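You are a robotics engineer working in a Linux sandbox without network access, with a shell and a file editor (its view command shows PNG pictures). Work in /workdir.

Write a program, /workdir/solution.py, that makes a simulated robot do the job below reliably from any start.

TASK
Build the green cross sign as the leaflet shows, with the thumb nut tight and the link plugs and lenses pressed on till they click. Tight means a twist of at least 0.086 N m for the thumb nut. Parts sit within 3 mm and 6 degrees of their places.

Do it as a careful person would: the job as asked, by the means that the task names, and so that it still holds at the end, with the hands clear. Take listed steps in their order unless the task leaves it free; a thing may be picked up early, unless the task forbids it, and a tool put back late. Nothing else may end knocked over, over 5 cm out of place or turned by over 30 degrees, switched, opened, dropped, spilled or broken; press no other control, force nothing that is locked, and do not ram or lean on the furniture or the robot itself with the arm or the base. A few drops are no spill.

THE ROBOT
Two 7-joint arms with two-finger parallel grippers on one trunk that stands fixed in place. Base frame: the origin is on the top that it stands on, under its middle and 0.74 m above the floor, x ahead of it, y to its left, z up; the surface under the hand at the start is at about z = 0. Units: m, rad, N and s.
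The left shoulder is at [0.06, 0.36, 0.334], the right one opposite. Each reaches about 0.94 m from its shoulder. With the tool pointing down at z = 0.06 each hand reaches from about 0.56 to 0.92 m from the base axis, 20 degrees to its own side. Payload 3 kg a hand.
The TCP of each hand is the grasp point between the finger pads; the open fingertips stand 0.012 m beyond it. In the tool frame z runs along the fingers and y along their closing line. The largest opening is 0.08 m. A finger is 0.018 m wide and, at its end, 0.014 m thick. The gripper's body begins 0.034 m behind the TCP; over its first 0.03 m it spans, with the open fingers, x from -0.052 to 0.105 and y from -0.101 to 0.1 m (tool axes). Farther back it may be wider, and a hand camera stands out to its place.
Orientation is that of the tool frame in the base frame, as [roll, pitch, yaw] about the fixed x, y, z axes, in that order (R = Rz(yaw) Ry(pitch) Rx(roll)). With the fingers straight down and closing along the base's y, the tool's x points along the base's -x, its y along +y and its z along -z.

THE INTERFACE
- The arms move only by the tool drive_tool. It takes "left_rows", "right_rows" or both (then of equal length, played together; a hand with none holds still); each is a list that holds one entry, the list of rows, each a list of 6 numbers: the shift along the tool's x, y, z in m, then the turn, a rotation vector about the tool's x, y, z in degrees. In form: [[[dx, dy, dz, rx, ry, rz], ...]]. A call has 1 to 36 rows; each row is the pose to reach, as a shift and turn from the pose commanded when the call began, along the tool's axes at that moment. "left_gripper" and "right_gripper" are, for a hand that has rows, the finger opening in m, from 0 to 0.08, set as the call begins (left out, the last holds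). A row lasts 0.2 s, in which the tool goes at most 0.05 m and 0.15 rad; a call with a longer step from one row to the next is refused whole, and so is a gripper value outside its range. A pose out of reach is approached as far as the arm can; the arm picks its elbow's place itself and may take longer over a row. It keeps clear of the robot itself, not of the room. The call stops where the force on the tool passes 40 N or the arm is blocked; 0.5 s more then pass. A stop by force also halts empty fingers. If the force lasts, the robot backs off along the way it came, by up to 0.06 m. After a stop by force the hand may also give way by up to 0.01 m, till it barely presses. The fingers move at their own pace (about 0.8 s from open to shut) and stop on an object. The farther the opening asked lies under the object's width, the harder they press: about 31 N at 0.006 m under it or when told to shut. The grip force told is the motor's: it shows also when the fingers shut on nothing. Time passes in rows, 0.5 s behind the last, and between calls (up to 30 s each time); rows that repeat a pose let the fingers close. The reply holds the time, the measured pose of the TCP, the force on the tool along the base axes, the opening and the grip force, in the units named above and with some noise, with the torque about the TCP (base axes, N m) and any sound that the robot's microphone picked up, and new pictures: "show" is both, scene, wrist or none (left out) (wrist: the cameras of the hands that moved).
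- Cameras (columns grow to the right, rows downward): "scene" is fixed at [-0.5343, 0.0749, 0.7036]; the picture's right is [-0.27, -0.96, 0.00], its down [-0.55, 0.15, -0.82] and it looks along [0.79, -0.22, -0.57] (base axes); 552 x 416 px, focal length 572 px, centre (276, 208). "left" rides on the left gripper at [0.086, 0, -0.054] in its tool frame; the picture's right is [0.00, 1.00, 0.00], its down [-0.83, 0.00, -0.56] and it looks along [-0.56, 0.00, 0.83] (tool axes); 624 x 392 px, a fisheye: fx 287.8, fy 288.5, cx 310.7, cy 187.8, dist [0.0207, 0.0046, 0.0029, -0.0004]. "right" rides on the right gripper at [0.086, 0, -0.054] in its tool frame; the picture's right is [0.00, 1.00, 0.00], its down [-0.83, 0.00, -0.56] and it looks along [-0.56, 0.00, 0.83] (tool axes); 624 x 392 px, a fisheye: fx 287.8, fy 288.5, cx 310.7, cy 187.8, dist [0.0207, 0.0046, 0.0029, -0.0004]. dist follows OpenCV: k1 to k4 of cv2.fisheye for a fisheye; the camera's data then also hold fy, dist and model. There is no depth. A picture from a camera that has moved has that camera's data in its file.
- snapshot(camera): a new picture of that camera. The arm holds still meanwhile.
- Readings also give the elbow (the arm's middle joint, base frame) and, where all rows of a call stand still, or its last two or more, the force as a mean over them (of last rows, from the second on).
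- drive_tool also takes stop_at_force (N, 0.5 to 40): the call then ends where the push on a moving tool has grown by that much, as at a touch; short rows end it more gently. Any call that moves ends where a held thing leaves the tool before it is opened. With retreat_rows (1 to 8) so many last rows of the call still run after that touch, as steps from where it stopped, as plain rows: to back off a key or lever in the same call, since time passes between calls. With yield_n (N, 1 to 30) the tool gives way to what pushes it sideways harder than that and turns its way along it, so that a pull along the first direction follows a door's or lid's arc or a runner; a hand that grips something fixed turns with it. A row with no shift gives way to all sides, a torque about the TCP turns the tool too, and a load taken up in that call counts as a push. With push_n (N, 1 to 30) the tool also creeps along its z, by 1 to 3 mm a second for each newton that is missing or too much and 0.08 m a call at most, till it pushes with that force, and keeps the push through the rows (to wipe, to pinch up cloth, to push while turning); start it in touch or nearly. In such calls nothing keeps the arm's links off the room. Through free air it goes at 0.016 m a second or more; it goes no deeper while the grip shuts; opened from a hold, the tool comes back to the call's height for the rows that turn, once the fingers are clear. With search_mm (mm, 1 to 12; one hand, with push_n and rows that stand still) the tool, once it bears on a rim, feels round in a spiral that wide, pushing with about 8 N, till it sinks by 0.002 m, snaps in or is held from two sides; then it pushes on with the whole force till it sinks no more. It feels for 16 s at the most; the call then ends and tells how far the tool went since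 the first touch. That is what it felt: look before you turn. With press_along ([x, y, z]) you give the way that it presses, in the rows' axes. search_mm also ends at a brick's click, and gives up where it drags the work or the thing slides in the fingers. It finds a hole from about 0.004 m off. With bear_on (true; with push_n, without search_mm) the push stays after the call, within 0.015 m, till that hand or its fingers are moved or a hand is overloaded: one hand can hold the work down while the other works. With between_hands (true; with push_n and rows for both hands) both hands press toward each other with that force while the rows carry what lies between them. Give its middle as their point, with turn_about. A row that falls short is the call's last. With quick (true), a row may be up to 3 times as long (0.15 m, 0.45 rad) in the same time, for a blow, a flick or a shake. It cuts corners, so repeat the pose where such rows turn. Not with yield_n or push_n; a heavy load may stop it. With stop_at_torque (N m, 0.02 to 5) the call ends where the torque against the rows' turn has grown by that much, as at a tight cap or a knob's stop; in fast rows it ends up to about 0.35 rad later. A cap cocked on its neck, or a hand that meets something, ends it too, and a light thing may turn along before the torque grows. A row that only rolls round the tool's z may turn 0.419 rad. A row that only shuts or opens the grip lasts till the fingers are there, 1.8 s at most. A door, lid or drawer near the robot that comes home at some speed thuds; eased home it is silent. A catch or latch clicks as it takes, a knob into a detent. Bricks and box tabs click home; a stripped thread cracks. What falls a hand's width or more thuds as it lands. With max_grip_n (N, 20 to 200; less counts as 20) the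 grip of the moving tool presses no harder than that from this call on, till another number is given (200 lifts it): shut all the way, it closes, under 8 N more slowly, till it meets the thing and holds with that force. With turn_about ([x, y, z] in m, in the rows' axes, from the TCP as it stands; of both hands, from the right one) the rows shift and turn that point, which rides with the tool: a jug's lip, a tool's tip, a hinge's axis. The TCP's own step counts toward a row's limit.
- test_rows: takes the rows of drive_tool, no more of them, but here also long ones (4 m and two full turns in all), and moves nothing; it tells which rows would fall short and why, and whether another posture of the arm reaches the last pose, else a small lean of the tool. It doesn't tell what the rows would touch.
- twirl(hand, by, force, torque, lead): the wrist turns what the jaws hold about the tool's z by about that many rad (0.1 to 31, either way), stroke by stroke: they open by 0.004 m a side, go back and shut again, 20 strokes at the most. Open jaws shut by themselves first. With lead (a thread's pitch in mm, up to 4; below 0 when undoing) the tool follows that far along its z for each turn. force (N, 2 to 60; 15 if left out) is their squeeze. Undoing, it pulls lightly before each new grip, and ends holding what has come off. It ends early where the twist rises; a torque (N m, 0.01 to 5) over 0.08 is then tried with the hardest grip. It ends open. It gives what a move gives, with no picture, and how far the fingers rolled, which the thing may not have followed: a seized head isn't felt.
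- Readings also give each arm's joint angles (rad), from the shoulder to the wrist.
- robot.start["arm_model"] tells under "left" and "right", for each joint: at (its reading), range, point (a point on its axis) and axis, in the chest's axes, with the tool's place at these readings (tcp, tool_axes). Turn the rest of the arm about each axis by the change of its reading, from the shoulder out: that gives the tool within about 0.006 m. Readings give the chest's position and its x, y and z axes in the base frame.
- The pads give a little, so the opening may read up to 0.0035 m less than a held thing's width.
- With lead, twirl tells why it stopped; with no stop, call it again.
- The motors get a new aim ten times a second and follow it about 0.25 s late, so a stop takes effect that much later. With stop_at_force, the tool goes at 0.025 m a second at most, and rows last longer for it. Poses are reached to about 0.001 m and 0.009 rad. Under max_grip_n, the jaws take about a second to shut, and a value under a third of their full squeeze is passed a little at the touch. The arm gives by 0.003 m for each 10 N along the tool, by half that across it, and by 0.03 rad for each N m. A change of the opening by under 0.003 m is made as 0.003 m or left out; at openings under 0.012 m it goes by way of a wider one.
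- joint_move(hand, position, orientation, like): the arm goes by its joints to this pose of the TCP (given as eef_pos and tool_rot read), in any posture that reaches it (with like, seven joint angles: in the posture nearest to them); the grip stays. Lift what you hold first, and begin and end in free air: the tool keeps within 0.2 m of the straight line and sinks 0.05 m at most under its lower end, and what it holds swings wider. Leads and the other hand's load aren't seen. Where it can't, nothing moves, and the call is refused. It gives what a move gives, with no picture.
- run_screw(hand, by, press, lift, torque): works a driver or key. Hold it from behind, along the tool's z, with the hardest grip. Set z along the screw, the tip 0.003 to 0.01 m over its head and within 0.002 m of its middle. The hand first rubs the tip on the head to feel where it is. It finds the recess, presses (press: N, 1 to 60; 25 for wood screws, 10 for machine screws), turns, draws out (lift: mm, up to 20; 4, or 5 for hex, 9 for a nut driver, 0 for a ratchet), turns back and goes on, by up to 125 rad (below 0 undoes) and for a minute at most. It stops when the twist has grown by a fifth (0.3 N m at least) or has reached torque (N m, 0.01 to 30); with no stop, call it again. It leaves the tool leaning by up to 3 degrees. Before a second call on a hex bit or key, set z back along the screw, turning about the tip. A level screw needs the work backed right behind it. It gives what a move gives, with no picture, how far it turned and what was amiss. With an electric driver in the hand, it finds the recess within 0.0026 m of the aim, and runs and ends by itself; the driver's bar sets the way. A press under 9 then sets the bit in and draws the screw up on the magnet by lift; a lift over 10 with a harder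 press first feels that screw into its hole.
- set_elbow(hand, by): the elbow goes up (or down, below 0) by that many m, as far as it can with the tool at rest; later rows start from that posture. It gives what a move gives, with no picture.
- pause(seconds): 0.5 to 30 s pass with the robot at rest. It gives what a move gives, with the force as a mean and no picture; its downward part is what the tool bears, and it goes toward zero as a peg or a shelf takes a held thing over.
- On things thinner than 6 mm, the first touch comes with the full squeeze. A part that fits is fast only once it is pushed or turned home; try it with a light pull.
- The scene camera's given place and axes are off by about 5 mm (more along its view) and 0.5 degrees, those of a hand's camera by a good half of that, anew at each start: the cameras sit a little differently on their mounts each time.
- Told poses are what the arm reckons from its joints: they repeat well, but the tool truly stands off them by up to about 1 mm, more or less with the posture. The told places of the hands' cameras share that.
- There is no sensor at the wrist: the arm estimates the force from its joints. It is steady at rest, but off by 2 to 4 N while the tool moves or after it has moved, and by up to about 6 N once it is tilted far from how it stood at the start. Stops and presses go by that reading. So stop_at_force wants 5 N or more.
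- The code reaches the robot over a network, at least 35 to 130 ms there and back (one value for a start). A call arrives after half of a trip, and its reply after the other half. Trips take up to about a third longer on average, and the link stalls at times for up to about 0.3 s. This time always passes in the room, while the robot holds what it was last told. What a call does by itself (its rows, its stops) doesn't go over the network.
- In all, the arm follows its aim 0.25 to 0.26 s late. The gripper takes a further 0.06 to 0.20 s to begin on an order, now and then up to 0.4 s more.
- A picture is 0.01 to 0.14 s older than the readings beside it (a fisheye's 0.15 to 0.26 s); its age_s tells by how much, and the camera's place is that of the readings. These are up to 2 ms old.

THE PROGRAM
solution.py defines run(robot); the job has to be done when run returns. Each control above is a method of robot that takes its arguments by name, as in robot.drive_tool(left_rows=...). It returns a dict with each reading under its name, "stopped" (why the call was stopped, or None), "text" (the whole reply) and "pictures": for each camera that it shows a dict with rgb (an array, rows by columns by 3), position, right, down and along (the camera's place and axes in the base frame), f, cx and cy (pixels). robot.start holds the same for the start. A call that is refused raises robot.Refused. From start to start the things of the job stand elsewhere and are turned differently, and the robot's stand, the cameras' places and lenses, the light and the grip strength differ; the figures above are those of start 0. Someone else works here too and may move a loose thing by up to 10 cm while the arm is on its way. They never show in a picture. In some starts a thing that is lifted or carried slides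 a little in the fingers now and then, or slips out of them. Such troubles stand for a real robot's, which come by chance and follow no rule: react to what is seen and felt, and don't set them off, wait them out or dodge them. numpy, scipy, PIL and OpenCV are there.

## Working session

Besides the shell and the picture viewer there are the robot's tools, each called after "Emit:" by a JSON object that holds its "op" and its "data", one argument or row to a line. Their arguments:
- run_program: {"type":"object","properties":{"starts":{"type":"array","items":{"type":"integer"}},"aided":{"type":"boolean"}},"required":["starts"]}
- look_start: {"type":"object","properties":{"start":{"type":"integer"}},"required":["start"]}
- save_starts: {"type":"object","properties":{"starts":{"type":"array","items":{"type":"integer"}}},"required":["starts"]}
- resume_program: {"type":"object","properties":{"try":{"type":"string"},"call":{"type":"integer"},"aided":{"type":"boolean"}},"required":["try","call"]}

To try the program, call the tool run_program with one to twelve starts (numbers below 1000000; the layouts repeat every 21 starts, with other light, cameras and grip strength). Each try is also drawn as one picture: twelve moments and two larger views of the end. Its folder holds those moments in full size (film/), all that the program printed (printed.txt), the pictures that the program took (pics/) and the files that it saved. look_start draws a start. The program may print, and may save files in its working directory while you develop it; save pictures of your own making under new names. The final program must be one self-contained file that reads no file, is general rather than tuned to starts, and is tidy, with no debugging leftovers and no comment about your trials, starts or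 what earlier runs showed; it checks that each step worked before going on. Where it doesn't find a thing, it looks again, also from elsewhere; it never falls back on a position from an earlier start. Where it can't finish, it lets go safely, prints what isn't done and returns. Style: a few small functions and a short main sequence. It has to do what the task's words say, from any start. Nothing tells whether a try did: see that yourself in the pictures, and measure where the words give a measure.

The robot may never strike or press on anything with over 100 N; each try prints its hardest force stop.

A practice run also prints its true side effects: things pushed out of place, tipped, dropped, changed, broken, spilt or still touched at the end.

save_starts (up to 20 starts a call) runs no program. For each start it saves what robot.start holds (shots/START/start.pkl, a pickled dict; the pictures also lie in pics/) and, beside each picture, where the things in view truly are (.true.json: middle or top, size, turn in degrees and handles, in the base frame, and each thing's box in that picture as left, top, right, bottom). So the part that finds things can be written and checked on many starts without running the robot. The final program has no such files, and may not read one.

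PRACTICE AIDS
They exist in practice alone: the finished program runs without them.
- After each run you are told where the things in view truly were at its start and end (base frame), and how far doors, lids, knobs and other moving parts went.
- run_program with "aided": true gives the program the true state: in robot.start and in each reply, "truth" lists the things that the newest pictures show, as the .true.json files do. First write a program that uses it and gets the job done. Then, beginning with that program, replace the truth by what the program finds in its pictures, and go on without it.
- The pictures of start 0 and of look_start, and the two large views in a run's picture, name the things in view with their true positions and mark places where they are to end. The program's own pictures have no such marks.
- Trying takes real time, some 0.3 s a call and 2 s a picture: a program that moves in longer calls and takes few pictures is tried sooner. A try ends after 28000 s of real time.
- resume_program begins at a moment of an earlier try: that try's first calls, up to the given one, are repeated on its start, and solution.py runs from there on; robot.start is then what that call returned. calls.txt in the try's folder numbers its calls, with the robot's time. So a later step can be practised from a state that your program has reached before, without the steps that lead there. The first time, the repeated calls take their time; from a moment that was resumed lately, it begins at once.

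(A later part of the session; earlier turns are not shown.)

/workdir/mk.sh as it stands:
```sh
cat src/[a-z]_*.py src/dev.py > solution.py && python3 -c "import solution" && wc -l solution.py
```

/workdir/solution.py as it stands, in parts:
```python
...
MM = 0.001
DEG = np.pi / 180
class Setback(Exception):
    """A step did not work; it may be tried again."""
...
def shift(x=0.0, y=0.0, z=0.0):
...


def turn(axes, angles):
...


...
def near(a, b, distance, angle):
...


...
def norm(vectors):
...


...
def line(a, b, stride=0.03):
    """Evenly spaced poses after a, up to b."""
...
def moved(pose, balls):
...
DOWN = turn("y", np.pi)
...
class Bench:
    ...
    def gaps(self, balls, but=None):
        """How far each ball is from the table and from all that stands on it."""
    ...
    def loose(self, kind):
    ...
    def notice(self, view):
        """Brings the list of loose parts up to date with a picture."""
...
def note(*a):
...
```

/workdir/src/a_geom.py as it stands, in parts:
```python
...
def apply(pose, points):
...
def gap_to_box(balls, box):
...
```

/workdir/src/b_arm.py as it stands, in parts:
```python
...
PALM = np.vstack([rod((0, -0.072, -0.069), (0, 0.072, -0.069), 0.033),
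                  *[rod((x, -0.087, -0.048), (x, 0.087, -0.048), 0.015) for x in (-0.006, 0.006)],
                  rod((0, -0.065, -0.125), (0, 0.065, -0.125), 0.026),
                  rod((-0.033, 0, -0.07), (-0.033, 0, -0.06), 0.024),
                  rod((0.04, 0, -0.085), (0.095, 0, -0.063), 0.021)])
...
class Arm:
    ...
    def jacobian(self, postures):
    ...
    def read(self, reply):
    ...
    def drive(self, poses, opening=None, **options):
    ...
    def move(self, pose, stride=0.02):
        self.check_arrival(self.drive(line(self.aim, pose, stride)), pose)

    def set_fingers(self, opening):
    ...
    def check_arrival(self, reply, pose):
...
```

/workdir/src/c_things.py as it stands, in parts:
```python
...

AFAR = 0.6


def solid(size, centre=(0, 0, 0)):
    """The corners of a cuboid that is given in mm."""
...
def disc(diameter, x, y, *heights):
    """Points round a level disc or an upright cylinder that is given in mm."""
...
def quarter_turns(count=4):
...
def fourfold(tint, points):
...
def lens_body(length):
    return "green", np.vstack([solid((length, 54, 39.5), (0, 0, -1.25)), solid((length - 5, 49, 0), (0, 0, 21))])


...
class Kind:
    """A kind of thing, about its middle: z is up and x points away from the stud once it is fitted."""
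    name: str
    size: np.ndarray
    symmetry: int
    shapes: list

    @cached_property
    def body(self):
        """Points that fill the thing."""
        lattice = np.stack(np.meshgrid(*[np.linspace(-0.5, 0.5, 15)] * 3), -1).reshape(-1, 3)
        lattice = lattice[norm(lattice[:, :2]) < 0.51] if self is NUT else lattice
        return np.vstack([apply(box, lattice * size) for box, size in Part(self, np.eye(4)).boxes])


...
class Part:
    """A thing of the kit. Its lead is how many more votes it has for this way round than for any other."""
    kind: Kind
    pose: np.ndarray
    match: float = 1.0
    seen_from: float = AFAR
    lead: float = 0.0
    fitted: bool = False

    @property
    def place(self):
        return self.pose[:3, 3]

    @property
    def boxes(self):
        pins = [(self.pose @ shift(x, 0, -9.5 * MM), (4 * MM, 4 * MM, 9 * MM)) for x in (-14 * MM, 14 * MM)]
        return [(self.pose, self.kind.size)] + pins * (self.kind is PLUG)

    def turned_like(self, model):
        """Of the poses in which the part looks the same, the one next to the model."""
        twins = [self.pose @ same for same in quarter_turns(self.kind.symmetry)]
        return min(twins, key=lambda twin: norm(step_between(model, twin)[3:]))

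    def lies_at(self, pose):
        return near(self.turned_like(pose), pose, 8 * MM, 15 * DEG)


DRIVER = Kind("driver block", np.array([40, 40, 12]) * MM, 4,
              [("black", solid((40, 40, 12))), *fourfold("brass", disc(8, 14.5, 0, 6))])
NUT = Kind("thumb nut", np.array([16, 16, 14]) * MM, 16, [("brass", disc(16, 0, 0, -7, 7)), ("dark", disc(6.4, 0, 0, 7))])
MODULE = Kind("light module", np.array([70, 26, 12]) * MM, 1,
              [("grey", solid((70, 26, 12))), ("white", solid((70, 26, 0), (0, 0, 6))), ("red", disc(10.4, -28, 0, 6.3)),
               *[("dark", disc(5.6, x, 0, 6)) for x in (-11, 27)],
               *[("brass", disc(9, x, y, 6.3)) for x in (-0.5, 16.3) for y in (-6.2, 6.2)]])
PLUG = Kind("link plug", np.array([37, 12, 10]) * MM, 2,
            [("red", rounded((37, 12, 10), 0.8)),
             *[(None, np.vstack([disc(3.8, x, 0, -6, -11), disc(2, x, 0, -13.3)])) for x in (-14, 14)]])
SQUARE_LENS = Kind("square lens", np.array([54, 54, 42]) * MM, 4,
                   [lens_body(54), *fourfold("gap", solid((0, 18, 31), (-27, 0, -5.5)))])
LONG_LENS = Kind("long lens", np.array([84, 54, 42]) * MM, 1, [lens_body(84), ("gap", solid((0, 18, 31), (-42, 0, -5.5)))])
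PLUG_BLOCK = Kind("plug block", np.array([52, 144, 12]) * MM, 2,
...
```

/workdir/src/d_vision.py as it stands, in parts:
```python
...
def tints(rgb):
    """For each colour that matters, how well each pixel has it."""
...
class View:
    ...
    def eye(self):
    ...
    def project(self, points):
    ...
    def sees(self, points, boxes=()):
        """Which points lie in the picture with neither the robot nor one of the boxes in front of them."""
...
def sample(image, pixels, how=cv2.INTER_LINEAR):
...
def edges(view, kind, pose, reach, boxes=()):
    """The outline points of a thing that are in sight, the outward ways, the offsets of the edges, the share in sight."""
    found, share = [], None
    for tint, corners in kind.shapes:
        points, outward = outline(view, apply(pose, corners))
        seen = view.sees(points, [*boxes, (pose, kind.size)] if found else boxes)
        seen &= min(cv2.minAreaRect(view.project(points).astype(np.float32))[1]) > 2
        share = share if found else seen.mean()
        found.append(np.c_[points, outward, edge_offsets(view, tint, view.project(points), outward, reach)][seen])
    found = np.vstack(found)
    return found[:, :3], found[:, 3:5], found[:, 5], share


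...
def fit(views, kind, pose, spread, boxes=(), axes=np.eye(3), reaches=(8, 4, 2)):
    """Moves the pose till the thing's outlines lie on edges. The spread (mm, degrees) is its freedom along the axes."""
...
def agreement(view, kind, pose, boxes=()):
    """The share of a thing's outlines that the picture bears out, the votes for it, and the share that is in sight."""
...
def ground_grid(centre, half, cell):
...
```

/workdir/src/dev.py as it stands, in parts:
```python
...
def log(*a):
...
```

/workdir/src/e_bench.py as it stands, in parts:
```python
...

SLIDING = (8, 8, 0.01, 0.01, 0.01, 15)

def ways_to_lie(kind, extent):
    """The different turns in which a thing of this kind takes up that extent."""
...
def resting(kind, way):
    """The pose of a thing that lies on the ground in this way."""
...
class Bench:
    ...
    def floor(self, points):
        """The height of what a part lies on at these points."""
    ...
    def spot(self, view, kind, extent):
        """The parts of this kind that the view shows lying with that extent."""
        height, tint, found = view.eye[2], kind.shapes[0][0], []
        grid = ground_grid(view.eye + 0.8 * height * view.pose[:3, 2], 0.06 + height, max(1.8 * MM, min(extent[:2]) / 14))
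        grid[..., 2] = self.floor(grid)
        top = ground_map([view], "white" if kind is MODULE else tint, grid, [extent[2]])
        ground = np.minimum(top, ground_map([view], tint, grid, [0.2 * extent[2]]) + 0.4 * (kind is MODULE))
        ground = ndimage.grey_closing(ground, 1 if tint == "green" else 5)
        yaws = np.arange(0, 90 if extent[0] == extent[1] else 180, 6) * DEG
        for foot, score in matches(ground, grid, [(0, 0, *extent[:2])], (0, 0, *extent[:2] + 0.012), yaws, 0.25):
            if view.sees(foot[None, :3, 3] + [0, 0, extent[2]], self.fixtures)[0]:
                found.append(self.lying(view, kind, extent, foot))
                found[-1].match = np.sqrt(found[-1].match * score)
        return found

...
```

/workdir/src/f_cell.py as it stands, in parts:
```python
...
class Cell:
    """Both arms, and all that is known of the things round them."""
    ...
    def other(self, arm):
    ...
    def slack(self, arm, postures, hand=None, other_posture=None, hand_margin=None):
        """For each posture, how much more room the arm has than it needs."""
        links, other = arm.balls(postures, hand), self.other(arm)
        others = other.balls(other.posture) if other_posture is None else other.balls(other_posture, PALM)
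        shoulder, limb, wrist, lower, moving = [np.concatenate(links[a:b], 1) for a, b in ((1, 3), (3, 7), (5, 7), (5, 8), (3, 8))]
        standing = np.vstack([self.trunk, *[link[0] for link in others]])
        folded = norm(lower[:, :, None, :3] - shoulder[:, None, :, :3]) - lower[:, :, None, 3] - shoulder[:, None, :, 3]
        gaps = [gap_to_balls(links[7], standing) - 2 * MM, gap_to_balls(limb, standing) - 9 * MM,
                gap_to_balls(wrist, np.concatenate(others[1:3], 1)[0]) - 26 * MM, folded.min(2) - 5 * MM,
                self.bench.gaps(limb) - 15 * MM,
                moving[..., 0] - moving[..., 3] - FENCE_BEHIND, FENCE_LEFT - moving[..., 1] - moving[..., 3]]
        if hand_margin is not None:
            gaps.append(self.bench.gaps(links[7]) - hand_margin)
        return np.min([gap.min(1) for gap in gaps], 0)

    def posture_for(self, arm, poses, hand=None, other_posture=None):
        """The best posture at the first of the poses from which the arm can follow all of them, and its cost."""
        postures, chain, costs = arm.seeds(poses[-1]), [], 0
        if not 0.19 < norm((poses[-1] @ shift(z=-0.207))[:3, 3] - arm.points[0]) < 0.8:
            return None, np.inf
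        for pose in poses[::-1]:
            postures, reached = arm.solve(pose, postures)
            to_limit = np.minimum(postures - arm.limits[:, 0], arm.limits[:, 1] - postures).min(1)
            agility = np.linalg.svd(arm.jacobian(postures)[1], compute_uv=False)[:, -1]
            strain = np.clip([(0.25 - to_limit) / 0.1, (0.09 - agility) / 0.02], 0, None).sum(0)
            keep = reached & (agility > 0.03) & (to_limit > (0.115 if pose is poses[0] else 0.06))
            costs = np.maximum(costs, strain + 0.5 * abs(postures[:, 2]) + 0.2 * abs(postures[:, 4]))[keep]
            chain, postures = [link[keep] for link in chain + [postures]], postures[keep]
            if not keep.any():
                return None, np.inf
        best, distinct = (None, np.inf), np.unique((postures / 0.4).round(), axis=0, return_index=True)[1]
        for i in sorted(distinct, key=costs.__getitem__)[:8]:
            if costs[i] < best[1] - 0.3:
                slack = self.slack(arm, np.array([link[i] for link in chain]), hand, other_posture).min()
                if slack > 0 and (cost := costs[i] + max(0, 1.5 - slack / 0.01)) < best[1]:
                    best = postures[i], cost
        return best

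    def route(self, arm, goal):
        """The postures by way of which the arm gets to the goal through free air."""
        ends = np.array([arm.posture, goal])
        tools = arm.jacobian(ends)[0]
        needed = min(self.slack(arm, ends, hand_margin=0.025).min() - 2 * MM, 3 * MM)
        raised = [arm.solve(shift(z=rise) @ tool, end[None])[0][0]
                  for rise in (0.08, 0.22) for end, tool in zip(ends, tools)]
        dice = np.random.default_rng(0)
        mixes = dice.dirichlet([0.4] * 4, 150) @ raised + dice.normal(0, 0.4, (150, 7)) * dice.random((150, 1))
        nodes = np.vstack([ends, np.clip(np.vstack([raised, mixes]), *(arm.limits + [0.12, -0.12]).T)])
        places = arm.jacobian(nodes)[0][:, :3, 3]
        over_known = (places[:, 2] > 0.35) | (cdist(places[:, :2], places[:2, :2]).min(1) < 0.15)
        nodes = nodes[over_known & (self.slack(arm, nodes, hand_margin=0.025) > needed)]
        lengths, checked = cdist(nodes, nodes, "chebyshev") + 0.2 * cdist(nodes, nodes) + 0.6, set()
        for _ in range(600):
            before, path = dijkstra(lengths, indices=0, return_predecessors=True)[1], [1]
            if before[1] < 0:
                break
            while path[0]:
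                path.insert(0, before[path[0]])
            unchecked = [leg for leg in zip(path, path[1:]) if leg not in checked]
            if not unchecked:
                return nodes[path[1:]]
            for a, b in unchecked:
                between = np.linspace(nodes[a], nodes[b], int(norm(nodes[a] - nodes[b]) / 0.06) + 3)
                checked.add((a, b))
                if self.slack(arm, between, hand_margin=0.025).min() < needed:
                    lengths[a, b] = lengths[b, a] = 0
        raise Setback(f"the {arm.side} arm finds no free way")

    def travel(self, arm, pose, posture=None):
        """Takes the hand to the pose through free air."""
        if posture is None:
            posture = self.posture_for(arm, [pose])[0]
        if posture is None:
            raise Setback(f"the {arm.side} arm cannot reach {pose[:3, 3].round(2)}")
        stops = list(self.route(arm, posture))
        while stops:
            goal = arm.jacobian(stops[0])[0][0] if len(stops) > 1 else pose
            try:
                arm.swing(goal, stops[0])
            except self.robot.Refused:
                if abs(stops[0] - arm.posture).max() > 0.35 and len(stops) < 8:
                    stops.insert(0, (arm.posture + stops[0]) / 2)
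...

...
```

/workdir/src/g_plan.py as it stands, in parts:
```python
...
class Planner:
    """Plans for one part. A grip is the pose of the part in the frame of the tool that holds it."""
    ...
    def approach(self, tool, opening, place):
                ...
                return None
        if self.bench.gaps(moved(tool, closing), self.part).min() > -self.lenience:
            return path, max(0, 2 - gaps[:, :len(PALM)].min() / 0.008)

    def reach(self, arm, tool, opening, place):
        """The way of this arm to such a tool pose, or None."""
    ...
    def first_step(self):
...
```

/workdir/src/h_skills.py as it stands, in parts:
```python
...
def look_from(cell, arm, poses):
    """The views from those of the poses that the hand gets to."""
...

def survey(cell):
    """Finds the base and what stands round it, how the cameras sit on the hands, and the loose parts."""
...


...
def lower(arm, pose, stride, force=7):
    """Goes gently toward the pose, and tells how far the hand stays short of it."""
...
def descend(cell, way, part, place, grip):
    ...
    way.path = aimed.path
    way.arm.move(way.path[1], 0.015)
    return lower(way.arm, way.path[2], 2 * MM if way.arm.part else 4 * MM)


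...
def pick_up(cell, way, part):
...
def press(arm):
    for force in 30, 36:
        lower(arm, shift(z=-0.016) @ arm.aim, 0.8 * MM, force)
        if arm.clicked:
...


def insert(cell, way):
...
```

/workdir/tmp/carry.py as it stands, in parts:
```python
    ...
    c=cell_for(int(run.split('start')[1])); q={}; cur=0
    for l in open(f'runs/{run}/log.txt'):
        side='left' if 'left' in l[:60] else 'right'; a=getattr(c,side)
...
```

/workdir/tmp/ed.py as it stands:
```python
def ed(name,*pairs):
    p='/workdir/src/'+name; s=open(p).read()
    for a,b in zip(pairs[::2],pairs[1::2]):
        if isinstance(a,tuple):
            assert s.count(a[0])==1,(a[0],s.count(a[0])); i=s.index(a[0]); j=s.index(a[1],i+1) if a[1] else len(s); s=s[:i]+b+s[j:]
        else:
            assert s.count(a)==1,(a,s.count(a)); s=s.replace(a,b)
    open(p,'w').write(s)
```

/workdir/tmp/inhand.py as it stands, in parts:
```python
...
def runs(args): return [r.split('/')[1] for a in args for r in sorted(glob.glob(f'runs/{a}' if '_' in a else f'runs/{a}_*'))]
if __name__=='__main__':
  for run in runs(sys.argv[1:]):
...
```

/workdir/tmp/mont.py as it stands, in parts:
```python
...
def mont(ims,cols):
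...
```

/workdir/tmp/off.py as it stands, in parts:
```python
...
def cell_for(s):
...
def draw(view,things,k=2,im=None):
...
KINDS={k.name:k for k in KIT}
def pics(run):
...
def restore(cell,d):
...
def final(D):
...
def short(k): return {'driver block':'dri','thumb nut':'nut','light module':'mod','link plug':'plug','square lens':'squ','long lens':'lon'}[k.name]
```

View /workdir/tmp/a.png

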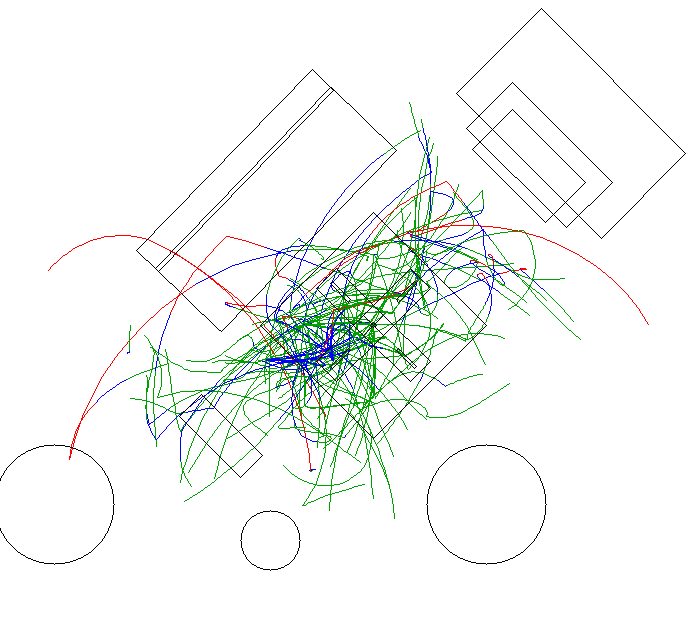

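```bash
cd /workdir && cat > tmp/e.py <<'E'
from ed import ed
ed('b_arm.py','''        self.check_arrival(self.drive(line(self.aim, pose, stride)), pose)
''','''        reply = self.drive(line(self.aim, pose, stride))
        if not reply["stopped"] and not near(self.pose, pose, 3 * MM, 2 * DEG):
            reply = self.drive(line(self.aim, pose, stride))
        self.check_arrival(reply, pose)
''')
ed('c_things.py','* MM, 16, [("brass"','* MM, 72, [("brass"')
ed('f_cell.py','''self.bench.gaps(limb) - 15 * MM,
''','''self.bench.gaps(limb) - 15 * MM, 0.4 * (2.8 + 0.2 * (postures[:, 4:5] + 1.45) ** 2 - postures[:, 3:4]),
''','for rise in (0.08, 0.22) for','for rise in (0.03, 0.08, 0.22) for','dirichlet([0.4] * 4, 150) @ raised + dice.normal(0, 0.4, (150, 7)) * dice.random((150, 1))',
'dirichlet([0.3] * 6, 250) @ raised + dice.normal(0, 0.4, (250, 7)) * dice.random((250, 1))',
'''        lengths, checked = cdist(nodes, nodes, "chebyshev") + 0.2 * cdist(nodes, nodes) + 0.6, set()
''','''        heights = arm.jacobian(nodes)[0][:, 2:3, 3] * bool(arm.part)
        lengths, checked = cdist(nodes, nodes, "chebyshev") + 0.2 * cdist(nodes, nodes) + 0.6 + 8 * heights, set()
''')
ed('g_plan.py','''        if self.bench.gaps(moved(tool, closing), self.part).min() > -self.lenience:
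            return path, max(0, 2 - gaps[:, :len(PALM)].min() / 0.008)
''','''        if self.bench.gaps(moved(tool, closing), self.part).min() > -self.lenience:
            beside_fingers = self.bench.gaps(moved(shift(z=4 * MM) @ tool, hand[len(PALM):]), self.part).min()
            return path, max(0, 2 - gaps[:, :len(PALM)].min() / 0.008, 2.5 - beside_fingers / 0.002)
''')
ed('h_skills.py','shift(z=-0.016) @ arm.aim','shift(z=-0.028) @ arm.aim',
'''    way.arm.move(way.path[1], 0.015)
    return lower(way.arm, way.path[2]''','''    if lower(way.arm, way.path[1], 5 * MM) > 3 * MM:
        raise Setback(f"something is in the way of the {way.arm.side} hand")
    return lower(way.arm, way.path[2]''',
'def survey(cell):','''def circle(cell, place):
    """Views of a place from up to four sides."""
    views = {}
    for height, arm in itertools.product((0.17, 0.3), sorted(cell.arms, key=cell.parked)):
        for eighth in 0, 2, 4, 6, 1, 3, 5, 7:
            pose = shift(*place[:2], height) @ turn("z", eighth * np.pi / 4) @ shift(-0.25 * height) @ DOWN
            untaken = all((eighth + side) % 8 not in views for side in (-1, 0, 1))
            if untaken and cell.posture_for(arm, [pose], None, cell.rests[cell.other(arm)], 0.025)[0] is not None:
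                views.update(zip([eighth], look_from(cell, arm, [pose])))
        if len(views) > 2:
            break
    return list(views.values())


def survey(cell):''')
ed('f_cell.py','def posture_for(self, arm, poses, hand=None, other_posture=None):','def posture_for(self, arm, poses, hand=None, other_posture=None, hand_margin=None):',
'chain]), hand, other_posture).min()','chain]), hand, other_posture, hand_margin).min()',
'posture = self.posture_for(arm, [pose])[0]','posture = self.posture_for(arm, [pose], hand_margin=0.02)[0]')
E
cd tmp && python3 e.py && cd .. && cat > tmp/droptest.py <<'E'


def _run(robot):
    cell = Cell(robot); survey(cell); b = cell.bench; dice = np.random.default_rng(int(1e4 * abs(cell.left.pose[0, 3] + b.parts[0].place[0])))
    done = []
    for kind in (DRIVER, NUT, MODULE, SQUARE_LENS, LONG_LENS, PLUG, MODULE, LONG_LENS, MODULE, LONG_LENS, PLUG):
        try:
            for part in b.loose(kind):
                if way := Planner(cell, part).first_step(): break
            else: continue
            pick_up(cell, way, part); arm = way.arm
            for _ in range(60):
                p = dice.uniform((0.18, -0.42, 0.1), (0.52, 0.12, 0.2))
                pose = shift(*p) @ turn("xyz", dice.normal(0, [0.35, 0.35, 3])) @ DOWN
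                if all(norm(p[:2] - q[:2]) > 0.09 for q in done) and p[0] + p[1] < 0.4 and p[0] - p[1] < 0.82 and p[0] + p[1] > 0.02 and cell.posture_for(arm, [pose], hand_margin=0.03)[0] is not None: break
            cell.travel(arm, pose); arm.part = None; arm.set_fingers(0.08); done.append(p)
            arm.move(shift(z=0.05) @ arm.aim)
            note("DROP", kind.name, p)
            for view in circle(cell, p):
                b.notice(view)
        except Setback as s:
            note("SETBACK", s)
            for arm in cell.arms:
                if arm.part: arm.part = None; arm.set_fingers(0.08)
E
sh mk.sh && cat tmp/droptest.py >> solution.py
```

```text
1344 solution.py
```

Emit:
{"op": "run_program", "data": {
  "starts": [4,6,8,9,11],
  "aided": true
}}

```text
start 4: the program ran to its end; ended at 545 s after 293 calls; force stops 0; side effects: none; picture: runs/017_start4/film.png
truly, at the start (base frame, m): driver block middle [0.13, -0.108, 0.006], turned -155.0 degrees; light module middle [0.171, -0.048, 0.006], turned -52.0 degrees; light module middle [0.209, -0.303, 0.006], turned -180.0 degrees; light module middle [0.124, -0.233, 0.006], turned 147.0 degrees; light module middle [0.305, 0.183, 0.006], turned 109.0 degrees; thumb nut middle [0.249, -0.056, 0.007], turned 121.0 degrees; square lens middle [0.397, -0.417, 0.021], turned 72.0 degrees; link plug middle [0.236, 0.041, 0.006], turned 110.0 degrees; long lens middle [0.484, -0.318, 0.021], turned 33.0 degrees; link plug middle [0.302, 0.054, 0.006], turned 18.0 degrees; long lens middle [0.529, -0.394, 0.021], turned 38.0 degrees; link plug middle [0.058, 0.101, 0.006], turned -71.0 degrees; long lens middle [0.561, -0.238, 0.021], turned 32.0 degrees; link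 plug middle [0.1, -0.056, 0.006], turned -112.0 degrees; long lens middle [0.748, -0.287, 0.021], turned 2.0 degrees; sign leaflet middle [0.539, 0.022, 0.133], turned -47.0 degrees
truly, at the end (base frame, m):

start 6: the program ran to its end; ended at 510 s after 300 calls; force stops 0; side effects: none; picture: runs/017_start6/film.png
truly, at the start (base frame, m): driver block middle [0.045, 0.164, 0.006], turned 37.0 degrees; light module middle [0.176, -0.025, 0.006], turned -40.0 degrees; light module middle [0.159, -0.126, 0.006], turned -66.0 degrees; light module middle [0.258, 0.052, 0.006], turned -41.0 degrees; light module middle [0.242, 0.0, 0.006], turned 129.0 degrees; thumb nut middle [0.07, 0.029, 0.007], turned 141.0 degrees; square lens middle [0.348, -0.499, 0.021], turned 46.0 degrees; link plug middle [0.234, -0.278, 0.006], turned 146.0 degrees; long lens middle [0.494, -0.347, 0.021], turned 88.0 degrees; link plug middle [0.293, 0.089, 0.006], turned -60.0 degrees; long lens middle [0.289, -0.367, 0.021], turned -176.0 degrees; link plug middle [0.095, -0.201, 0.006], turned 94.0 degrees; long lens middle [0.556, -0.238, 0.021], turned 11.0 degrees; link plug middle [0.335, 0.14, 0.006], turned -117.0 degrees; long lens middle [0.765, -0.26, 0.021], turned -150.0 degrees; sign leaflet middle [0.571, 0.01, 0.133], turned -45.0 degrees
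truly, at the end (base frame, m): driver block middle [0.045, 0.164, 0.006], turned 37.0 degrees; light module middle [0.576, -0.171, 0.006], turned 143.0 degrees; light module middle [0.294, -0.172, 0.024], turned -27.0 degrees; light module middle [0.256, 0.052, 0.006], turned -41.0 degrees; light module middle [0.243, -0.004, 0.006], turned 128.0 degrees; thumb nut middle [0.049, 0.101, 0.007], turned 133.0 degrees; square lens middle [0.228, 0.01, 0.027], turned 115.0 degrees; link plug middle [0.367, 0.064, 0.01], turned 138.0 degrees; long lens middle [0.437, -0.393, 0.027], turned 83.0 degrees; link plug middle [0.289, 0.094, 0.006], turned -61.0 degrees; long lens middle [0.416, -0.324, 0.037], turned 177.0 degrees; link plug middle [0.123, -0.218, 0.01], turned -154.0 degrees; long lens middle [0.316, 0.033, 0.027], turned -97.0 degrees; link plug middle [0.335, 0.14, 0.006], turned -117.0 degrees; long lens middle [0.765, -0.26, 0.021], turned -150.0 degrees; plug block middle [0.174, 0.082, 0.006], turned -45.0 degrees

start 8: the program ran to its end; ended at 670 s after 370 calls; force stops 0; side effects: none; picture: runs/017_start8/film.png
truly, at the start (base frame, m): driver block middle [0.084, -0.225, 0.006], turned -95.0 degrees; light module middle [0.173, -0.245, 0.006], turned 67.0 degrees; light module middle [0.208, 0.003, 0.006], turned -52.0 degrees; light module middle [0.275, 0.047, 0.006], turned 77.0 degrees; light module middle [0.268, 0.183, 0.006], turned 119.0 degrees; thumb nut middle [0.174, -0.031, 0.007], turned 157.0 degrees; square lens middle [0.282, -0.425, 0.021], turned 172.0 degrees; link plug middle [0.145, -0.152, 0.006], turned -159.0 degrees; long lens middle [0.495, -0.337, 0.021], turned 123.0 degrees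; link plug middle [0.26, -0.055, 0.006], turned 26.0 degrees; long lens middle [0.378, -0.476, 0.021], turned -139.0 degrees; link plug middle [0.097, 0.125, 0.006], turned 94.0 degrees; long lens middle [0.57, -0.22, 0.021], turned 145.0 degrees; link plug middle [0.344, 0.027, 0.006], turned 57.0 degrees; long lens middle [0.615, -0.305, 0.021], turned 44.0 degrees; sign leaflet middle [0.561, 0.02, 0.133], turned -45.0 degrees
truly, at the end (base frame, m): driver block middle [0.434, -0.026, 0.006], turned 51.0 degrees; light module middle [0.171, -0.192, 0.014], turned -23.0 degrees; light module middle [0.206, 0.002, 0.006], turned -52.0 degrees; light module middle [0.297, -0.164, 0.025], turned -27.0 degrees; light module middle [0.495, -0.147, 0.018], turned -159.0 degrees; thumb nut middle [0.397, -0.373, 0.007], turned -42.0 degrees; square lens middle [0.307, -0.351, 0.027], turned -58.0 degrees; link plug middle [0.428, 0.015, 0.016], turned 143.0 degrees; long lens middle [0.064, -0.094, 0.027], turned -43.0 degrees; link plug middle [0.258, -0.063, 0.006], turned 51.0 degrees; long lens middle [0.231, 0.044, 0.029], turned -167.0 degrees; link plug middle [0.097, 0.125, 0.006], turned 94.0 degrees; long lens middle [0.281, -0.148, 0.047], turned -150.0 degrees; link plug middle [0.344, 0.027, 0.006], turned 57.0 degrees; long lens middle [0.615, -0.305, 0.021], turned 44.0 degrees; sign leaflet middle [0.561, 0.02, 0.133], turned -45.0 degrees

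start 9: the program ran to its end; ended at 525 s after 285 calls; force stops 0; side effects: none; picture: runs/017_start9/film.png
truly, at the start (base frame, m): driver block middle [0.07, -0.069, 0.006], turned 160.0 degrees; light module middle [0.162, -0.276, 0.006], turned 106.0 degrees; light module middle [0.2, -0.021, 0.006], turned -40.0 degrees; light module middle [0.295, 0.11, 0.006], turned 27.0 degrees; light module middle [0.365, 0.226, 0.006], turned -60.0 degrees; thumb nut middle [0.261, -0.058, 0.007], turned -128.0 degrees; square lens middle [0.288, -0.423, 0.021], turned 44.0 degrees; link plug middle [0.117, -0.189, 0.006], turned 86.0 degrees; long lens middle [0.589, -0.27, 0.021], turned -59.0 degrees; link plug middle [0.317, 0.042, 0.006], turned -146.0 degrees; long lens middle [0.521, -0.393, 0.021], turned 56.0 degrees; link plug middle [0.073, 0.09, 0.006], turned 111.0 degrees; long lens middle [0.407, -0.507, 0.021], turned 109.0 degrees; link plug middle [0.142, 0.236, 0.006], turned 57.0 degrees; long lens middle [0.717, -0.246, 0.021], turned 44.0 degrees; sign leaflet middle [0.557, 0.013, 0.133], turned -45.0 degrees
truly, at the end (base frame, m): driver block middle [0.475, -0.139, 0.018], turned 127.0 degrees; light module middle [0.267, -0.178, 0.021], turned 82.0 degrees; light module middle [0.199, -0.025, 0.006], turned -51.0 degrees; light module middle [0.296, 0.118, 0.006], turned 17.0 degrees; light module middle [0.485, -0.396, 0.013], turned 58.0 degrees; thumb nut middle [0.261, -0.058, 0.007], turned -128.0 degrees; square lens middle [0.501, -0.32, 0.021], turned 49.0 degrees; link plug middle [0.237, -0.023, 0.01], turned -36.0 degrees; long lens middle [0.571, -0.18, 0.029], turned 120.0 degrees; link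 plug middle [0.276, 0.103, 0.014], turned -130.0 degrees; long lens middle [0.528, -0.398, 0.021], turned 54.0 degrees; link plug middle [0.073, 0.09, 0.006], turned 111.0 degrees; long lens middle [0.119, -0.076, 0.021], turned -133.0 degrees; link plug middle [0.142, 0.236, 0.006], turned 57.0 degrees; long lens middle [0.717, -0.246, 0.021], turned 44.0 degrees; plug block middle [0.174, 0.082, 0.006], turned -45.0 degrees

start 11: the program ran to its end; ended at 617 s after 333 calls; force stops 0; side effects: none; picture: runs/017_start11/film.png
truly, at the start (base frame, m): driver block middle [0.181, -0.118, 0.006], turned -141.0 degrees; light module middle [0.239, 0.206, 0.006], turned -55.0 degrees; light module middle [0.191, -0.265, 0.006], turned 68.0 degrees; light module middle [0.279, -0.014, 0.006], turned 28.0 degrees; light module middle [0.269, 0.055, 0.006], turned 51.0 degrees; thumb nut middle [0.145, -0.192, 0.007], turned 174.0 degrees; square lens middle [0.391, -0.491, 0.021], turned 148.0 degrees; link plug middle [0.287, 0.138, 0.006], turned 172.0 degrees; long lens middle [0.504, -0.298, 0.021], turned 58.0 degrees; link plug middle [0.425, -0.032, 0.006], turned -45.0 degrees; long lens middle [0.254, -0.344, 0.021], turned 24.0 degrees; link plug middle [0.183, -0.033, 0.006], turned 55.0 degrees; long lens middle [0.317, -0.438, 0.021], turned 42.0 degrees; link plug middle [0.099, 0.144, 0.006], turned -77.0 degrees; long lens middle [0.634, -0.256, 0.021], turned 44.0 degrees; sign leaflet middle [0.551, 0.021, 0.133], turned -45.0 degrees
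truly, at the end (base frame, m):
```

```bash
cd /workdir && cat > tmp/drops.py <<'E'
from inhand import *
import re
def cases(run):
    D=final(pics(run)); L=open(f'runs/{run}/log.txt').read().split('\n'); n=0; out=[]
    for l in L:
        if l.startswith('# '): n=int(l.split()[1])
        if l.startswith('>> DROP'):
            k=KINDS[l[8:l.index(' [')]]; p=np.array(eval(l[l.index('['):]))
            G=list(itertools.takewhile(lambda d:'circle' in d['tag'],[d for d in D if d['n']>n]))
            before=[t for d in D if d['n']<=n for t in d['truth'] if t['name']==k.name]
            T=[t for d in G for t in d['truth'] if t['name']==k.name]
            t=max(T,key=lambda t:min(norm(np.array(t['centre'])-o['centre']) for o in before),default=None)
            if G: out.append((run,k,p,G,t))
    return out
if __name__=='__main__':
    ims=[]
    for run in runs(['017']):
        c=cell_for(int(run.split('start')[1]))
        for _,k,p,G,t in cases(run):
            if not t: print(run,short(k),'unseen'); continue
            V=[restore(c,d) for d in G]; C=np.array(t['centre']); v=min(V,key=lambda v:norm(v.project(C[None])[0]-v.centre))
            z=120/(1.9*max(k.size)/norm(C-v.eye)*288+10); im=cv2.getRectSubPix(draw(v,[],z),(120,120),tuple(map(float,(v.project(C[None])[0]+.5)*z)))
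            cv2.putText(im,f"{len(ims)} t{t['tilt']} d{norm((C-p)[:2])*100:.0f} h{p[2]*100:.0f} v{len(G)}",(1,10),0,.33,(0,255,255),1); ims.append((short(k),im))
    cv2.imwrite('tmp/a.png',mont([i for k,i in sorted(ims,key=lambda x:x[0])],10))
E
OMP_NUM_THREADS=1 python3 tmp/drops.py; python3 tmp/sm.py 017 | grep -o '!![^0-9]*' | sort | uniq -c
```

```text
017_start11 plug unseen
017_start4 dri unseen
017_start4 mod unseen
017_start4 squ unseen
017_start4 lon unseen
017_start4 mod unseen
017_start4 lon unseen
017_start4 lon unseen
017_start4 plug unseen
017_start9 squ unseen
017_start9 lon unseen
      2 !!a lon slipped out of fingers 
      1 !!a plug slipped out of fingers 
      1 !!fingers met something on their way to lon 
      1 !!fingers met something on their way to mod 
      3 !!fingers met something on their way to nut 
      1 !!mod differs 
      1 !!plug differs 
      1 !!right hand did not get to [
      1 !!something is in way of left hand 
      1 !!there is less room round mod than it seemed 
```

View /workdir/tmp/a.png

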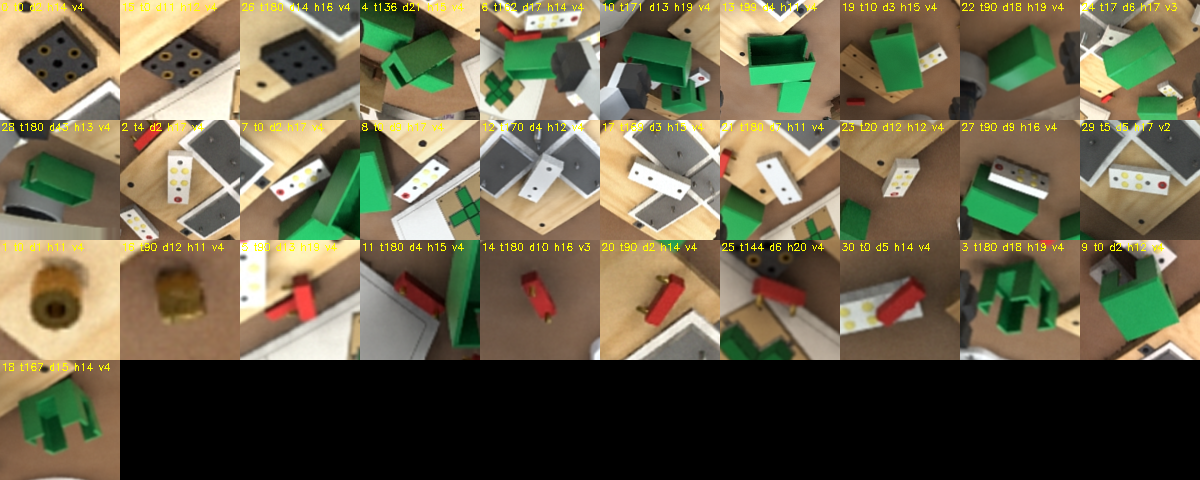

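```bash
cd /workdir && cat > tmp/e.py <<'E'
from ed import ed
ed('c_things.py','''    return "green", np.vstack([solid((length, 54, 39.5), (0, 0, -1.25)), solid((length - 5, 49, 0), (0, 0, 21))])
''','''    return [("green", np.vstack([solid((length, 54, 39.5), (0, 0, -1.25)), solid((length - 5, 49, 0), (0, 0, 21))])),
            ("dark", solid((length - 4, 50, 0), (0, 0, -21)))]
''','[lens_body(54),','[*lens_body(54),','[lens_body(84),','[*lens_body(84),')
open('/workdir/src/e_bench.py','a').write('''
    def unexplained(self, view, kind):
        """The picture as 1 where it has this kind's tint, -1 where not, and 0 where a known thing accounts for the tint."""
        tint = kind.shapes[0][0]
        alike = [part.boxes[0] for part in self.parts if part.kind.shapes[0][0] == tint or tint not in ("green", "red")]
        room = np.ones_like(view.free)
        for pose, size in alike + [box for box in self.fixtures if box[1][2] > 0.03]:
            pixels = view.project(apply(pose, LATTICE[::7] * (np.array(size) + 3 * MM)))
            if len(pixels := pixels[norm(pixels - view.centre) < 1.3 * view.focal[0]]):
                cv2.fillConvexPoly(room, cv2.convexHull(pixels.astype(np.int32)), 0)
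        return np.minimum(2 * view.tints[kind.mark] - 1, room)

    def traces(self, views, kind, centre, half):
        """The places within that square where the views show the tint of this kind and no known thing, the plainest first."""
        thickness, cell = min(kind.size), max(3 * MM, min(kind.size) / 8)
        grid = ground_grid(centre, half, cell)
        grid[..., 2] = self.floor(grid) + thickness / 2
        grid = grid[:, :, None] + np.outer(np.arange(0, 0.05, 2 * cell), [0, 0, 1])
        total, count = 0, 1
        for view in views:
            seen = view.sees(grid)
            total, count = total + seen * sample(self.unexplained(view, kind), view.project(grid)), count + seen
        filled = np.maximum(total / count, 0)
        core, around = [ndimage.gaussian_filter(filled, (width / cell, width / cell, 0.5)) for width in (kind.size[1] / 3, kind.size[0] / 2)]
        scores, places = (core - around) * (1 - 4 * grid[..., 2]) * (self.gaps(np.insert(grid, 3, 0, -1)) > 0), []
        while scores.max() > 0.03 and len(places) < 3:
            places.append(grid[np.unravel_index(scores.argmax(), scores.shape)])
            self.SC = getattr(self, "SC", []) + [scores.max()]
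            scores[norm((grid - places[-1])[..., :2]) < 0.02 + kind.size[0] / 2] = 0
        return places

    def identify(self, views, kind, place):
        """The part of this kind that lies about there, whichever way up."""
        boxes = [box for box in self.boxes() if gap_to_box(np.array([[*place, 0.1]]), box) < 0]

        def judged(shape, pose, reaches):
            pose = fit(views, shape, pose, (10, 10, 10, 10, 10, 20), boxes, reaches=reaches)
            match, votes, share = np.transpose([agreement(view, shape, pose, boxes) for view in views])
            gap = self.gaps(np.insert(apply(pose, kind.body[::5]), 3, 0, 1)).min()
            return votes.sum() - 999 * (abs(gap) > 5 * MM), match @ share / (share.sum() + 0.1), pose

        plain = replace(kind, shapes=kind.shapes[:1])
        starts = [shift(*place) @ turn("z", yaw) @ way for way in (np.eye(4), turn("x", np.pi / 2), turn("y", np.pi / 2))
                  for yaw in np.arange(0, 180, 22.5) * DEG]
        for start in starts:
            start[2, 3] = max(start[2, 3], self.floor(place[None])[0] + resting(kind, start)[2, 3] - start[2, 3])
        rough = sorted((judged(plain, start, (20, 14, 10, 6, 3)) for start in starts), key=lambda verdict: -verdict[0])
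        twins = [pose @ way for *_, pose in rough[:2] for way in ways_to_lie(kind, kind.size)]
        fine = sorted((judged(kind, twin, (5, 3, 2)) for twin in twins), key=lambda verdict: -verdict[0])
        self.FINE = fine
        votes, match, pose = fine[0]
        return Part(kind, pose, match * (votes > 0), lead=20)
''')
ed('c_things.py','''        lattice = np.stack(np.meshgrid(*[np.linspace(-0.5, 0.5, 15)] * 3), -1).reshape(-1, 3)
        lattice = lattice[norm(lattice[:, :2]) < 0.51] if self is NUT else lattice
''','''        lattice = LATTICE[norm(LATTICE[:, :2]) < 0.51] if self is NUT else LATTICE
''','AFAR = 0.6\n','AFAR = 0.6\nLATTICE = np.stack(np.meshgrid(*[np.linspace(-0.5, 0.5, 15)] * 3), -1).reshape(-1, 3)\n',
'''    @cached_property
    def body''','''    @property
    def mark(self):
        """The tint by which it stands out."""
        return "white" if self is MODULE else self.shapes[0][0]

    @cached_property
    def body''')
ed('e_bench.py','"white" if kind is MODULE else tint, grid','kind.mark, grid')
E
cd tmp && python3 e.py && cd .. && cat > tmp/hunt.py <<'E'
from drops import *
def work(run):
    c=cell_for(int(run.split('start')[1])); out=[]; old=[]
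    for _,k,p,G,t in cases(run):
        if not t: continue
        V=[restore(c,d) for d in G]; restore(c,G[0]); b=c.bench; C=np.array(t['centre']); b.SC=[]; t0=time.time()
        T=[x for d in G for x in d['truth'] if x['name'] in KINDS and x is not t and norm(C-x['centre'])>.004]
        b.parts=[q for q in b.parts if all(norm(q.place-o.place)>.04 for o in old) and any(x['name']==q.kind.name and norm(q.place-x['centre'])<.02 for x in T)]+old
        tr=b.traces(V,k,p,.25); D=[norm(x-C) for x in tr]; i=int(np.argmin(D)) if D and min(D)<.035 else -1
        f=b.identify(V,k,tr[i] if i>=0 else C); old.append(f)
        P=f.pose@shift(z=-.0045*(k is PLUG)); tilt=np.degrees(np.arccos(np.clip(P[2,2],-1,1)))
        alt=[v for v,_,q in b.FINE if not f.lies_at(q)]
        v=min(V,key=lambda v:norm(v.project(C[None])[0]-v.centre)); z=150/(1.7*max(k.size)/norm(C-v.eye)*288+10)
        im=cv2.getRectSubPix(draw(v,[(k,f.pose)],z),(150,150),tuple(map(float,(v.project(C[None])[0]+.5)*z)))
        ok=norm(P[:3,3]-C)<.004 and (abs(tilt-t['tilt'])<7 or k is NUT and abs(180-tilt-t['tilt'])<7); cv2.putText(im,f"{run[9:]}/{G[0]['n']}",(1,10),0,.4,(0,255,255),1)
        out.append((ok,f"{short(k)} {run[9:]}/{G[0]['n']} tr{i} {np.round(b.SC,2).tolist()} e{norm(P[:3,3]-C)*1e3:.0f} t{tilt:.0f}/{t['tilt']} m{f.match:.2f} v{b.FINE[0][0]:.0f}/{max(alt or [0]):.0f} {time.time()-t0:.0f}s"+' BAD'*(not ok),im))
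    return out
if __name__=='__main__':
    from multiprocessing import Pool
    R=sum(Pool(2).map(work,runs(sys.argv[1:]),1),[])
    for ok,s,_ in sorted(R,key=lambda r:r[1]): print(s)
    cv2.imwrite('tmp/a.png',mont([i for ok,_,i in R if not ok],8))
E
time OMP_NUM_THREADS=1 python3 tmp/hunt.py 017
```

```text
dri 11/56 tr0 [0.15, 0.05] e3 t20/0 m0.34 v16/14 2s BAD
dri 8/57 tr0 [0.09] e1 t4/0 m0.67 v111/59 2s
dri 9/56 tr0 [0.19, 0.03, 0.03] e4 t160/180 m0.60 v48/25 2s BAD
lon 11/176 tr0 [0.25, 0.05] e2 t136/136 m0.43 v46/44 1s
lon 11/252 tr0 [0.33, 0.07] e2 t161/162 m0.67 v165/160 1s
lon 6/139 tr0 [0.38, 0.12] e9 t78/171 m0.45 v57/37 1s BAD
lon 6/254 tr0 [0.27, 0.13, 0.08] e2 t98/99 m0.67 v213/212 1s
lon 8/177 tr0 [0.38] e2 t9/10 m0.88 v229/219 1s
lon 8/266 tr0 [0.33, 0.03] e1 t87/90 m0.66 v155/141 1s
lon 8/333 tr0 [0.33] e20 t82/17 m0.30 v3/-35 1s BAD
lon 9/208 tr-1 [0.32, 0.05, 0.04] e3 t1/180 m0.91 v52/50 1s BAD
mod 11/115 tr0 [0.36, 0.28, 0.28] e39 t83/4 m0.00 v-16/-20 2s BAD
mod 11/283 tr-1 [0.28, 0.27, 0.27] e1 t1/0 m0.78 v250/155 2s
mod 6/224 tr1 [0.44, 0.4, 0.33] e1 t171/170 m0.52 v81/81 2s
mod 6/79 tr0 [0.38, 0.27, 0.25] e1 t2/0 m0.83 v329/214 2s
mod 8/116 tr0 [0.37, 0.34, 0.32] e1 t169/169 m0.51 v76/76 2s
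mod 8/237 tr0 [0.49, 0.32, 0.28] e1 t1/180 m0.58 v181/163 2s BAD
mod 8/299 tr0 [0.4, 0.39, 0.29] e0 t20/20 m0.81 v310/174 2s
mod 9/243 tr2 [0.4, 0.33, 0.3] e26 t176/5 m0.53 v41/41 1s BAD
mod 9/97 tr-1 [0.38, 0.27, 0.25] e1 t91/90 m0.61 v131/116 2s
nut 11/86 tr0 [0.2] e1 t1/0 m0.91 v51/33 2s
nut 8/86 tr0 [0.21] e1 t91/90 m0.84 v46/44 2s
plug 11/209 tr0 [0.34, 0.04] e1 t91/90 m0.77 v62/37 2s
plug 6/168 tr0 [0.25, 0.06, 0.03] e0 t166/180 m0.68 v50/46 2s BAD
plug 6/284 tr0 [0.52] e1 t178/180 m0.75 v53/33 1s
plug 8/206 tr0 [0.51] e1 t87/90 m0.87 v91/65 2s
plug 8/360 tr0 [0.13] e4 t95/144 m0.70 v45/39 2s BAD
plug 9/276 tr0 [0.52] e5 t70/0 m0.74 v67/62 2s BAD
squ 11/146 tr0 [0.17] e1 t1/180 m0.47 v56/-919 1s BAD
squ 6/109 tr0 [0.19] e1 t1/0 m0.65 v142/-965 1s
squ 8/146 tr0 [0.18] e1 t14/167 m0.42 v52/-918 1s BAD
real	0m33.318s
user	0m55.663s
sys	0m0.989s
```

View /workdir/tmp/a.png

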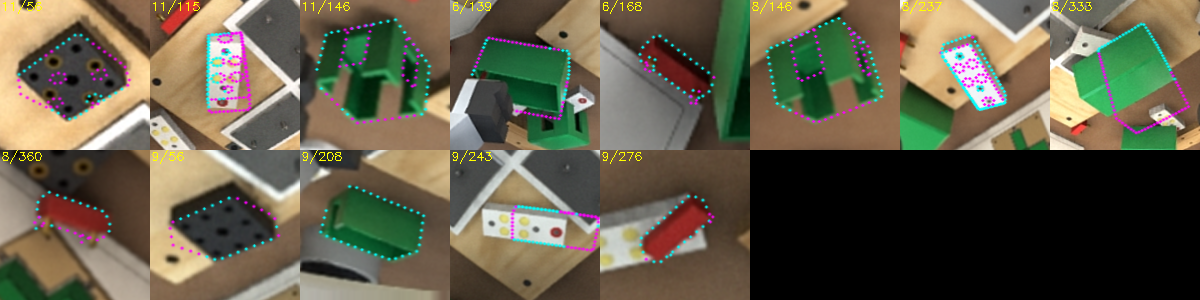

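```bash
cd /workdir && cat > tmp/e.py <<'E'
from ed import ed
ed('c_things.py','''            ("dark", solid((length - 4, 50, 0), (0, 0, -21)))]''','''            ("dark", solid((length - 4, 50, 0), (0, 0, -21))), (None, solid((length - 4, 50, 0), (0, 0, 18)))]''',
'''[("grey", solid((70, 26, 12))), ("white", solid((70, 26, 0), (0, 0, 6))), ("red", disc(10.4, -28, 0, 6.3)),
               *[("dark", disc(5.6, x, 0, 6)) for x in (-11, 27)],''','''[("grey", solid((70, 26, 12))), *[("white", solid((70, 26, 0), (0, 0, z))) for z in (-6, 6)],
               ("red", disc(10.4, -28, 0, 6.3)), *[("dark", disc(5.6, x, 0, z)) for x in (-11, 27) for z in (-6, 6)],''',
'''*fourfold("brass", disc(8, 14.5, 0, 6))])''','''*fourfold("brass", disc(8, 14.5, 0, 6)),
               *fourfold("dark", disc(5.6, 13, 13, 6)), *fourfold("dark", disc(5.6, 13, 13, -6))])''')
ed('d_vision.py','''        seen &= min(cv2''','''        if kind in (SQUARE_LENS, LONG_LENS) and pose[2, 2] < 0.5:
            seen |= view.sees(points, boxes) & ~view.sees(points, [(pose @ shift(z=-0.022), kind.size - [0.004, 0.004, 0.041])])
        seen &= min(cv2''')
ed('e_bench.py',('        def judged(','        self.FINE'),'''        def judged(shape, pose, spread, reaches=(5, 3, 2)):
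            pose = fit(views, shape, pose, spread, boxes, reaches=reaches)
            match, votes, share = np.transpose([agreement(view, shape, pose, boxes) for view in views])
            gap = self.gaps(np.insert(apply(pose, kind.body[::7]), 3, 0, 1)).min()
            merit = votes.sum() * (1.15 if spread is SLIDING else 1) / (1 + (gap / 0.006) ** 4)
            return merit, match @ share / (share.sum() + 0.1), pose

        def best(verdicts, count):
            return sorted(verdicts, key=lambda verdict: -verdict[0])[:count]

        plain, foot = replace(kind, shapes=kind.shapes[:3 if kind is MODULE else 1]), shift(*place[:2], self.floor(place[None])[0])
        starts = [foot @ yaw @ resting(kind, way) @ shift(along) for way in (np.eye(4), turn("x", np.pi / 2), turn("y", np.pi / 2))
                  for yaw in quarter_turns(16)[:8] for along in {0, 0.4 * np.ptp(kind.size[:2]), -0.4 * np.ptp(kind.size[:2])}]
        flat = best([judged(plain, start, SLIDING, (20, 12, 6, 3)) for start in starts], 6)
        leaning = best([judged(plain, shift(z=lift) @ pose, TUMBLING, (14, 10, 6, 3)) for *_, pose in flat for lift in (0.002, 0.012, 0.03)], 2)
        fine = best([judged(kind, pose @ way, spread) for rough, spread in ((flat[:2], SLIDING), (leaning, TUMBLING))
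                     for *_, pose in rough for way in ways_to_lie(kind, kind.size)], 99)
'''
,'SLIDING = (8, 8, 0.01, 0.01, 0.01, 15)','SLIDING, TUMBLING = (8, 8, 0.01, 0.01, 0.01, 15), (8, 8, 8, 10, 10, 15)')
E
cd tmp && python3 e.py && cd .. && sed -i 's/for ok,s,_ in sorted(R,key=lambda r:r\[1\]): print(s)/print(sum(r[0] for r in R),len(R),*[s for ok,s,_ in sorted(R,key=lambda r:r[1]) if not ok or s[:3] in ("lon","squ")],sep="\\n")/; s/ tr{i} {np.round(b.SC,2).tolist()}/ tr{i} {np.round(b.SC,2).tolist()}{[mm(x) for x in tr] if k is MODULE else str()}/' tmp/hunt.py && time OMP_NUM_THREADS=1 python3 tmp/hunt.py 017
```

```text
24
31
lon 11/176 tr0 [0.25, 0.05] e6 t42/136 m0.37 v11/3 3s BAD
lon 11/252 tr0 [0.33, 0.07, 0.03] e2 t161/162 m0.64 v143/137 4s
lon 6/139 tr0 [0.37, 0.11] e1 t170/171 m0.72 v112/109 4s
lon 6/254 tr0 [0.27, 0.13, 0.08] e24 t10/99 m0.00 v-0/-0 3s BAD
lon 8/177 tr0 [0.38] e2 t9/10 m0.88 v228/223 3s
lon 8/266 tr0 [0.33, 0.03] e1 t90/90 m0.86 v153/140 3s
lon 8/333 tr0 [0.33] e11 t78/17 m0.49 v21/17 4s BAD
lon 9/208 tr-1 [0.32, 0.05, 0.04] e3 t180/180 m0.82 v91/88 3s
mod 8/237 tr0 [0.49, 0.32, 0.28][[513.6, -138.3, 12.0], [189.6, -258.3, 54.0], [444.6, -231.3, 27.0]] e2 t148/180 m0.49 v74/69 8s BAD
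plug 8/360 tr0 [0.13] e4 t95/144 m0.71 v47/41 3s BAD
plug 9/276 tr0 [0.52] e5 t84/0 m0.73 v67/58 3s BAD
squ 11/146 tr0 [0.17] e2 t178/180 m0.47 v102/64 2s
squ 6/109 tr0 [0.19] e3 t78/0 m0.00 v-19/-44 2s BAD
squ 8/146 tr0 [0.18] e2 t166/167 m0.47 v116/53 2s
real	1m22.055s
user	2m16.230s
sys	0m1.391s
```

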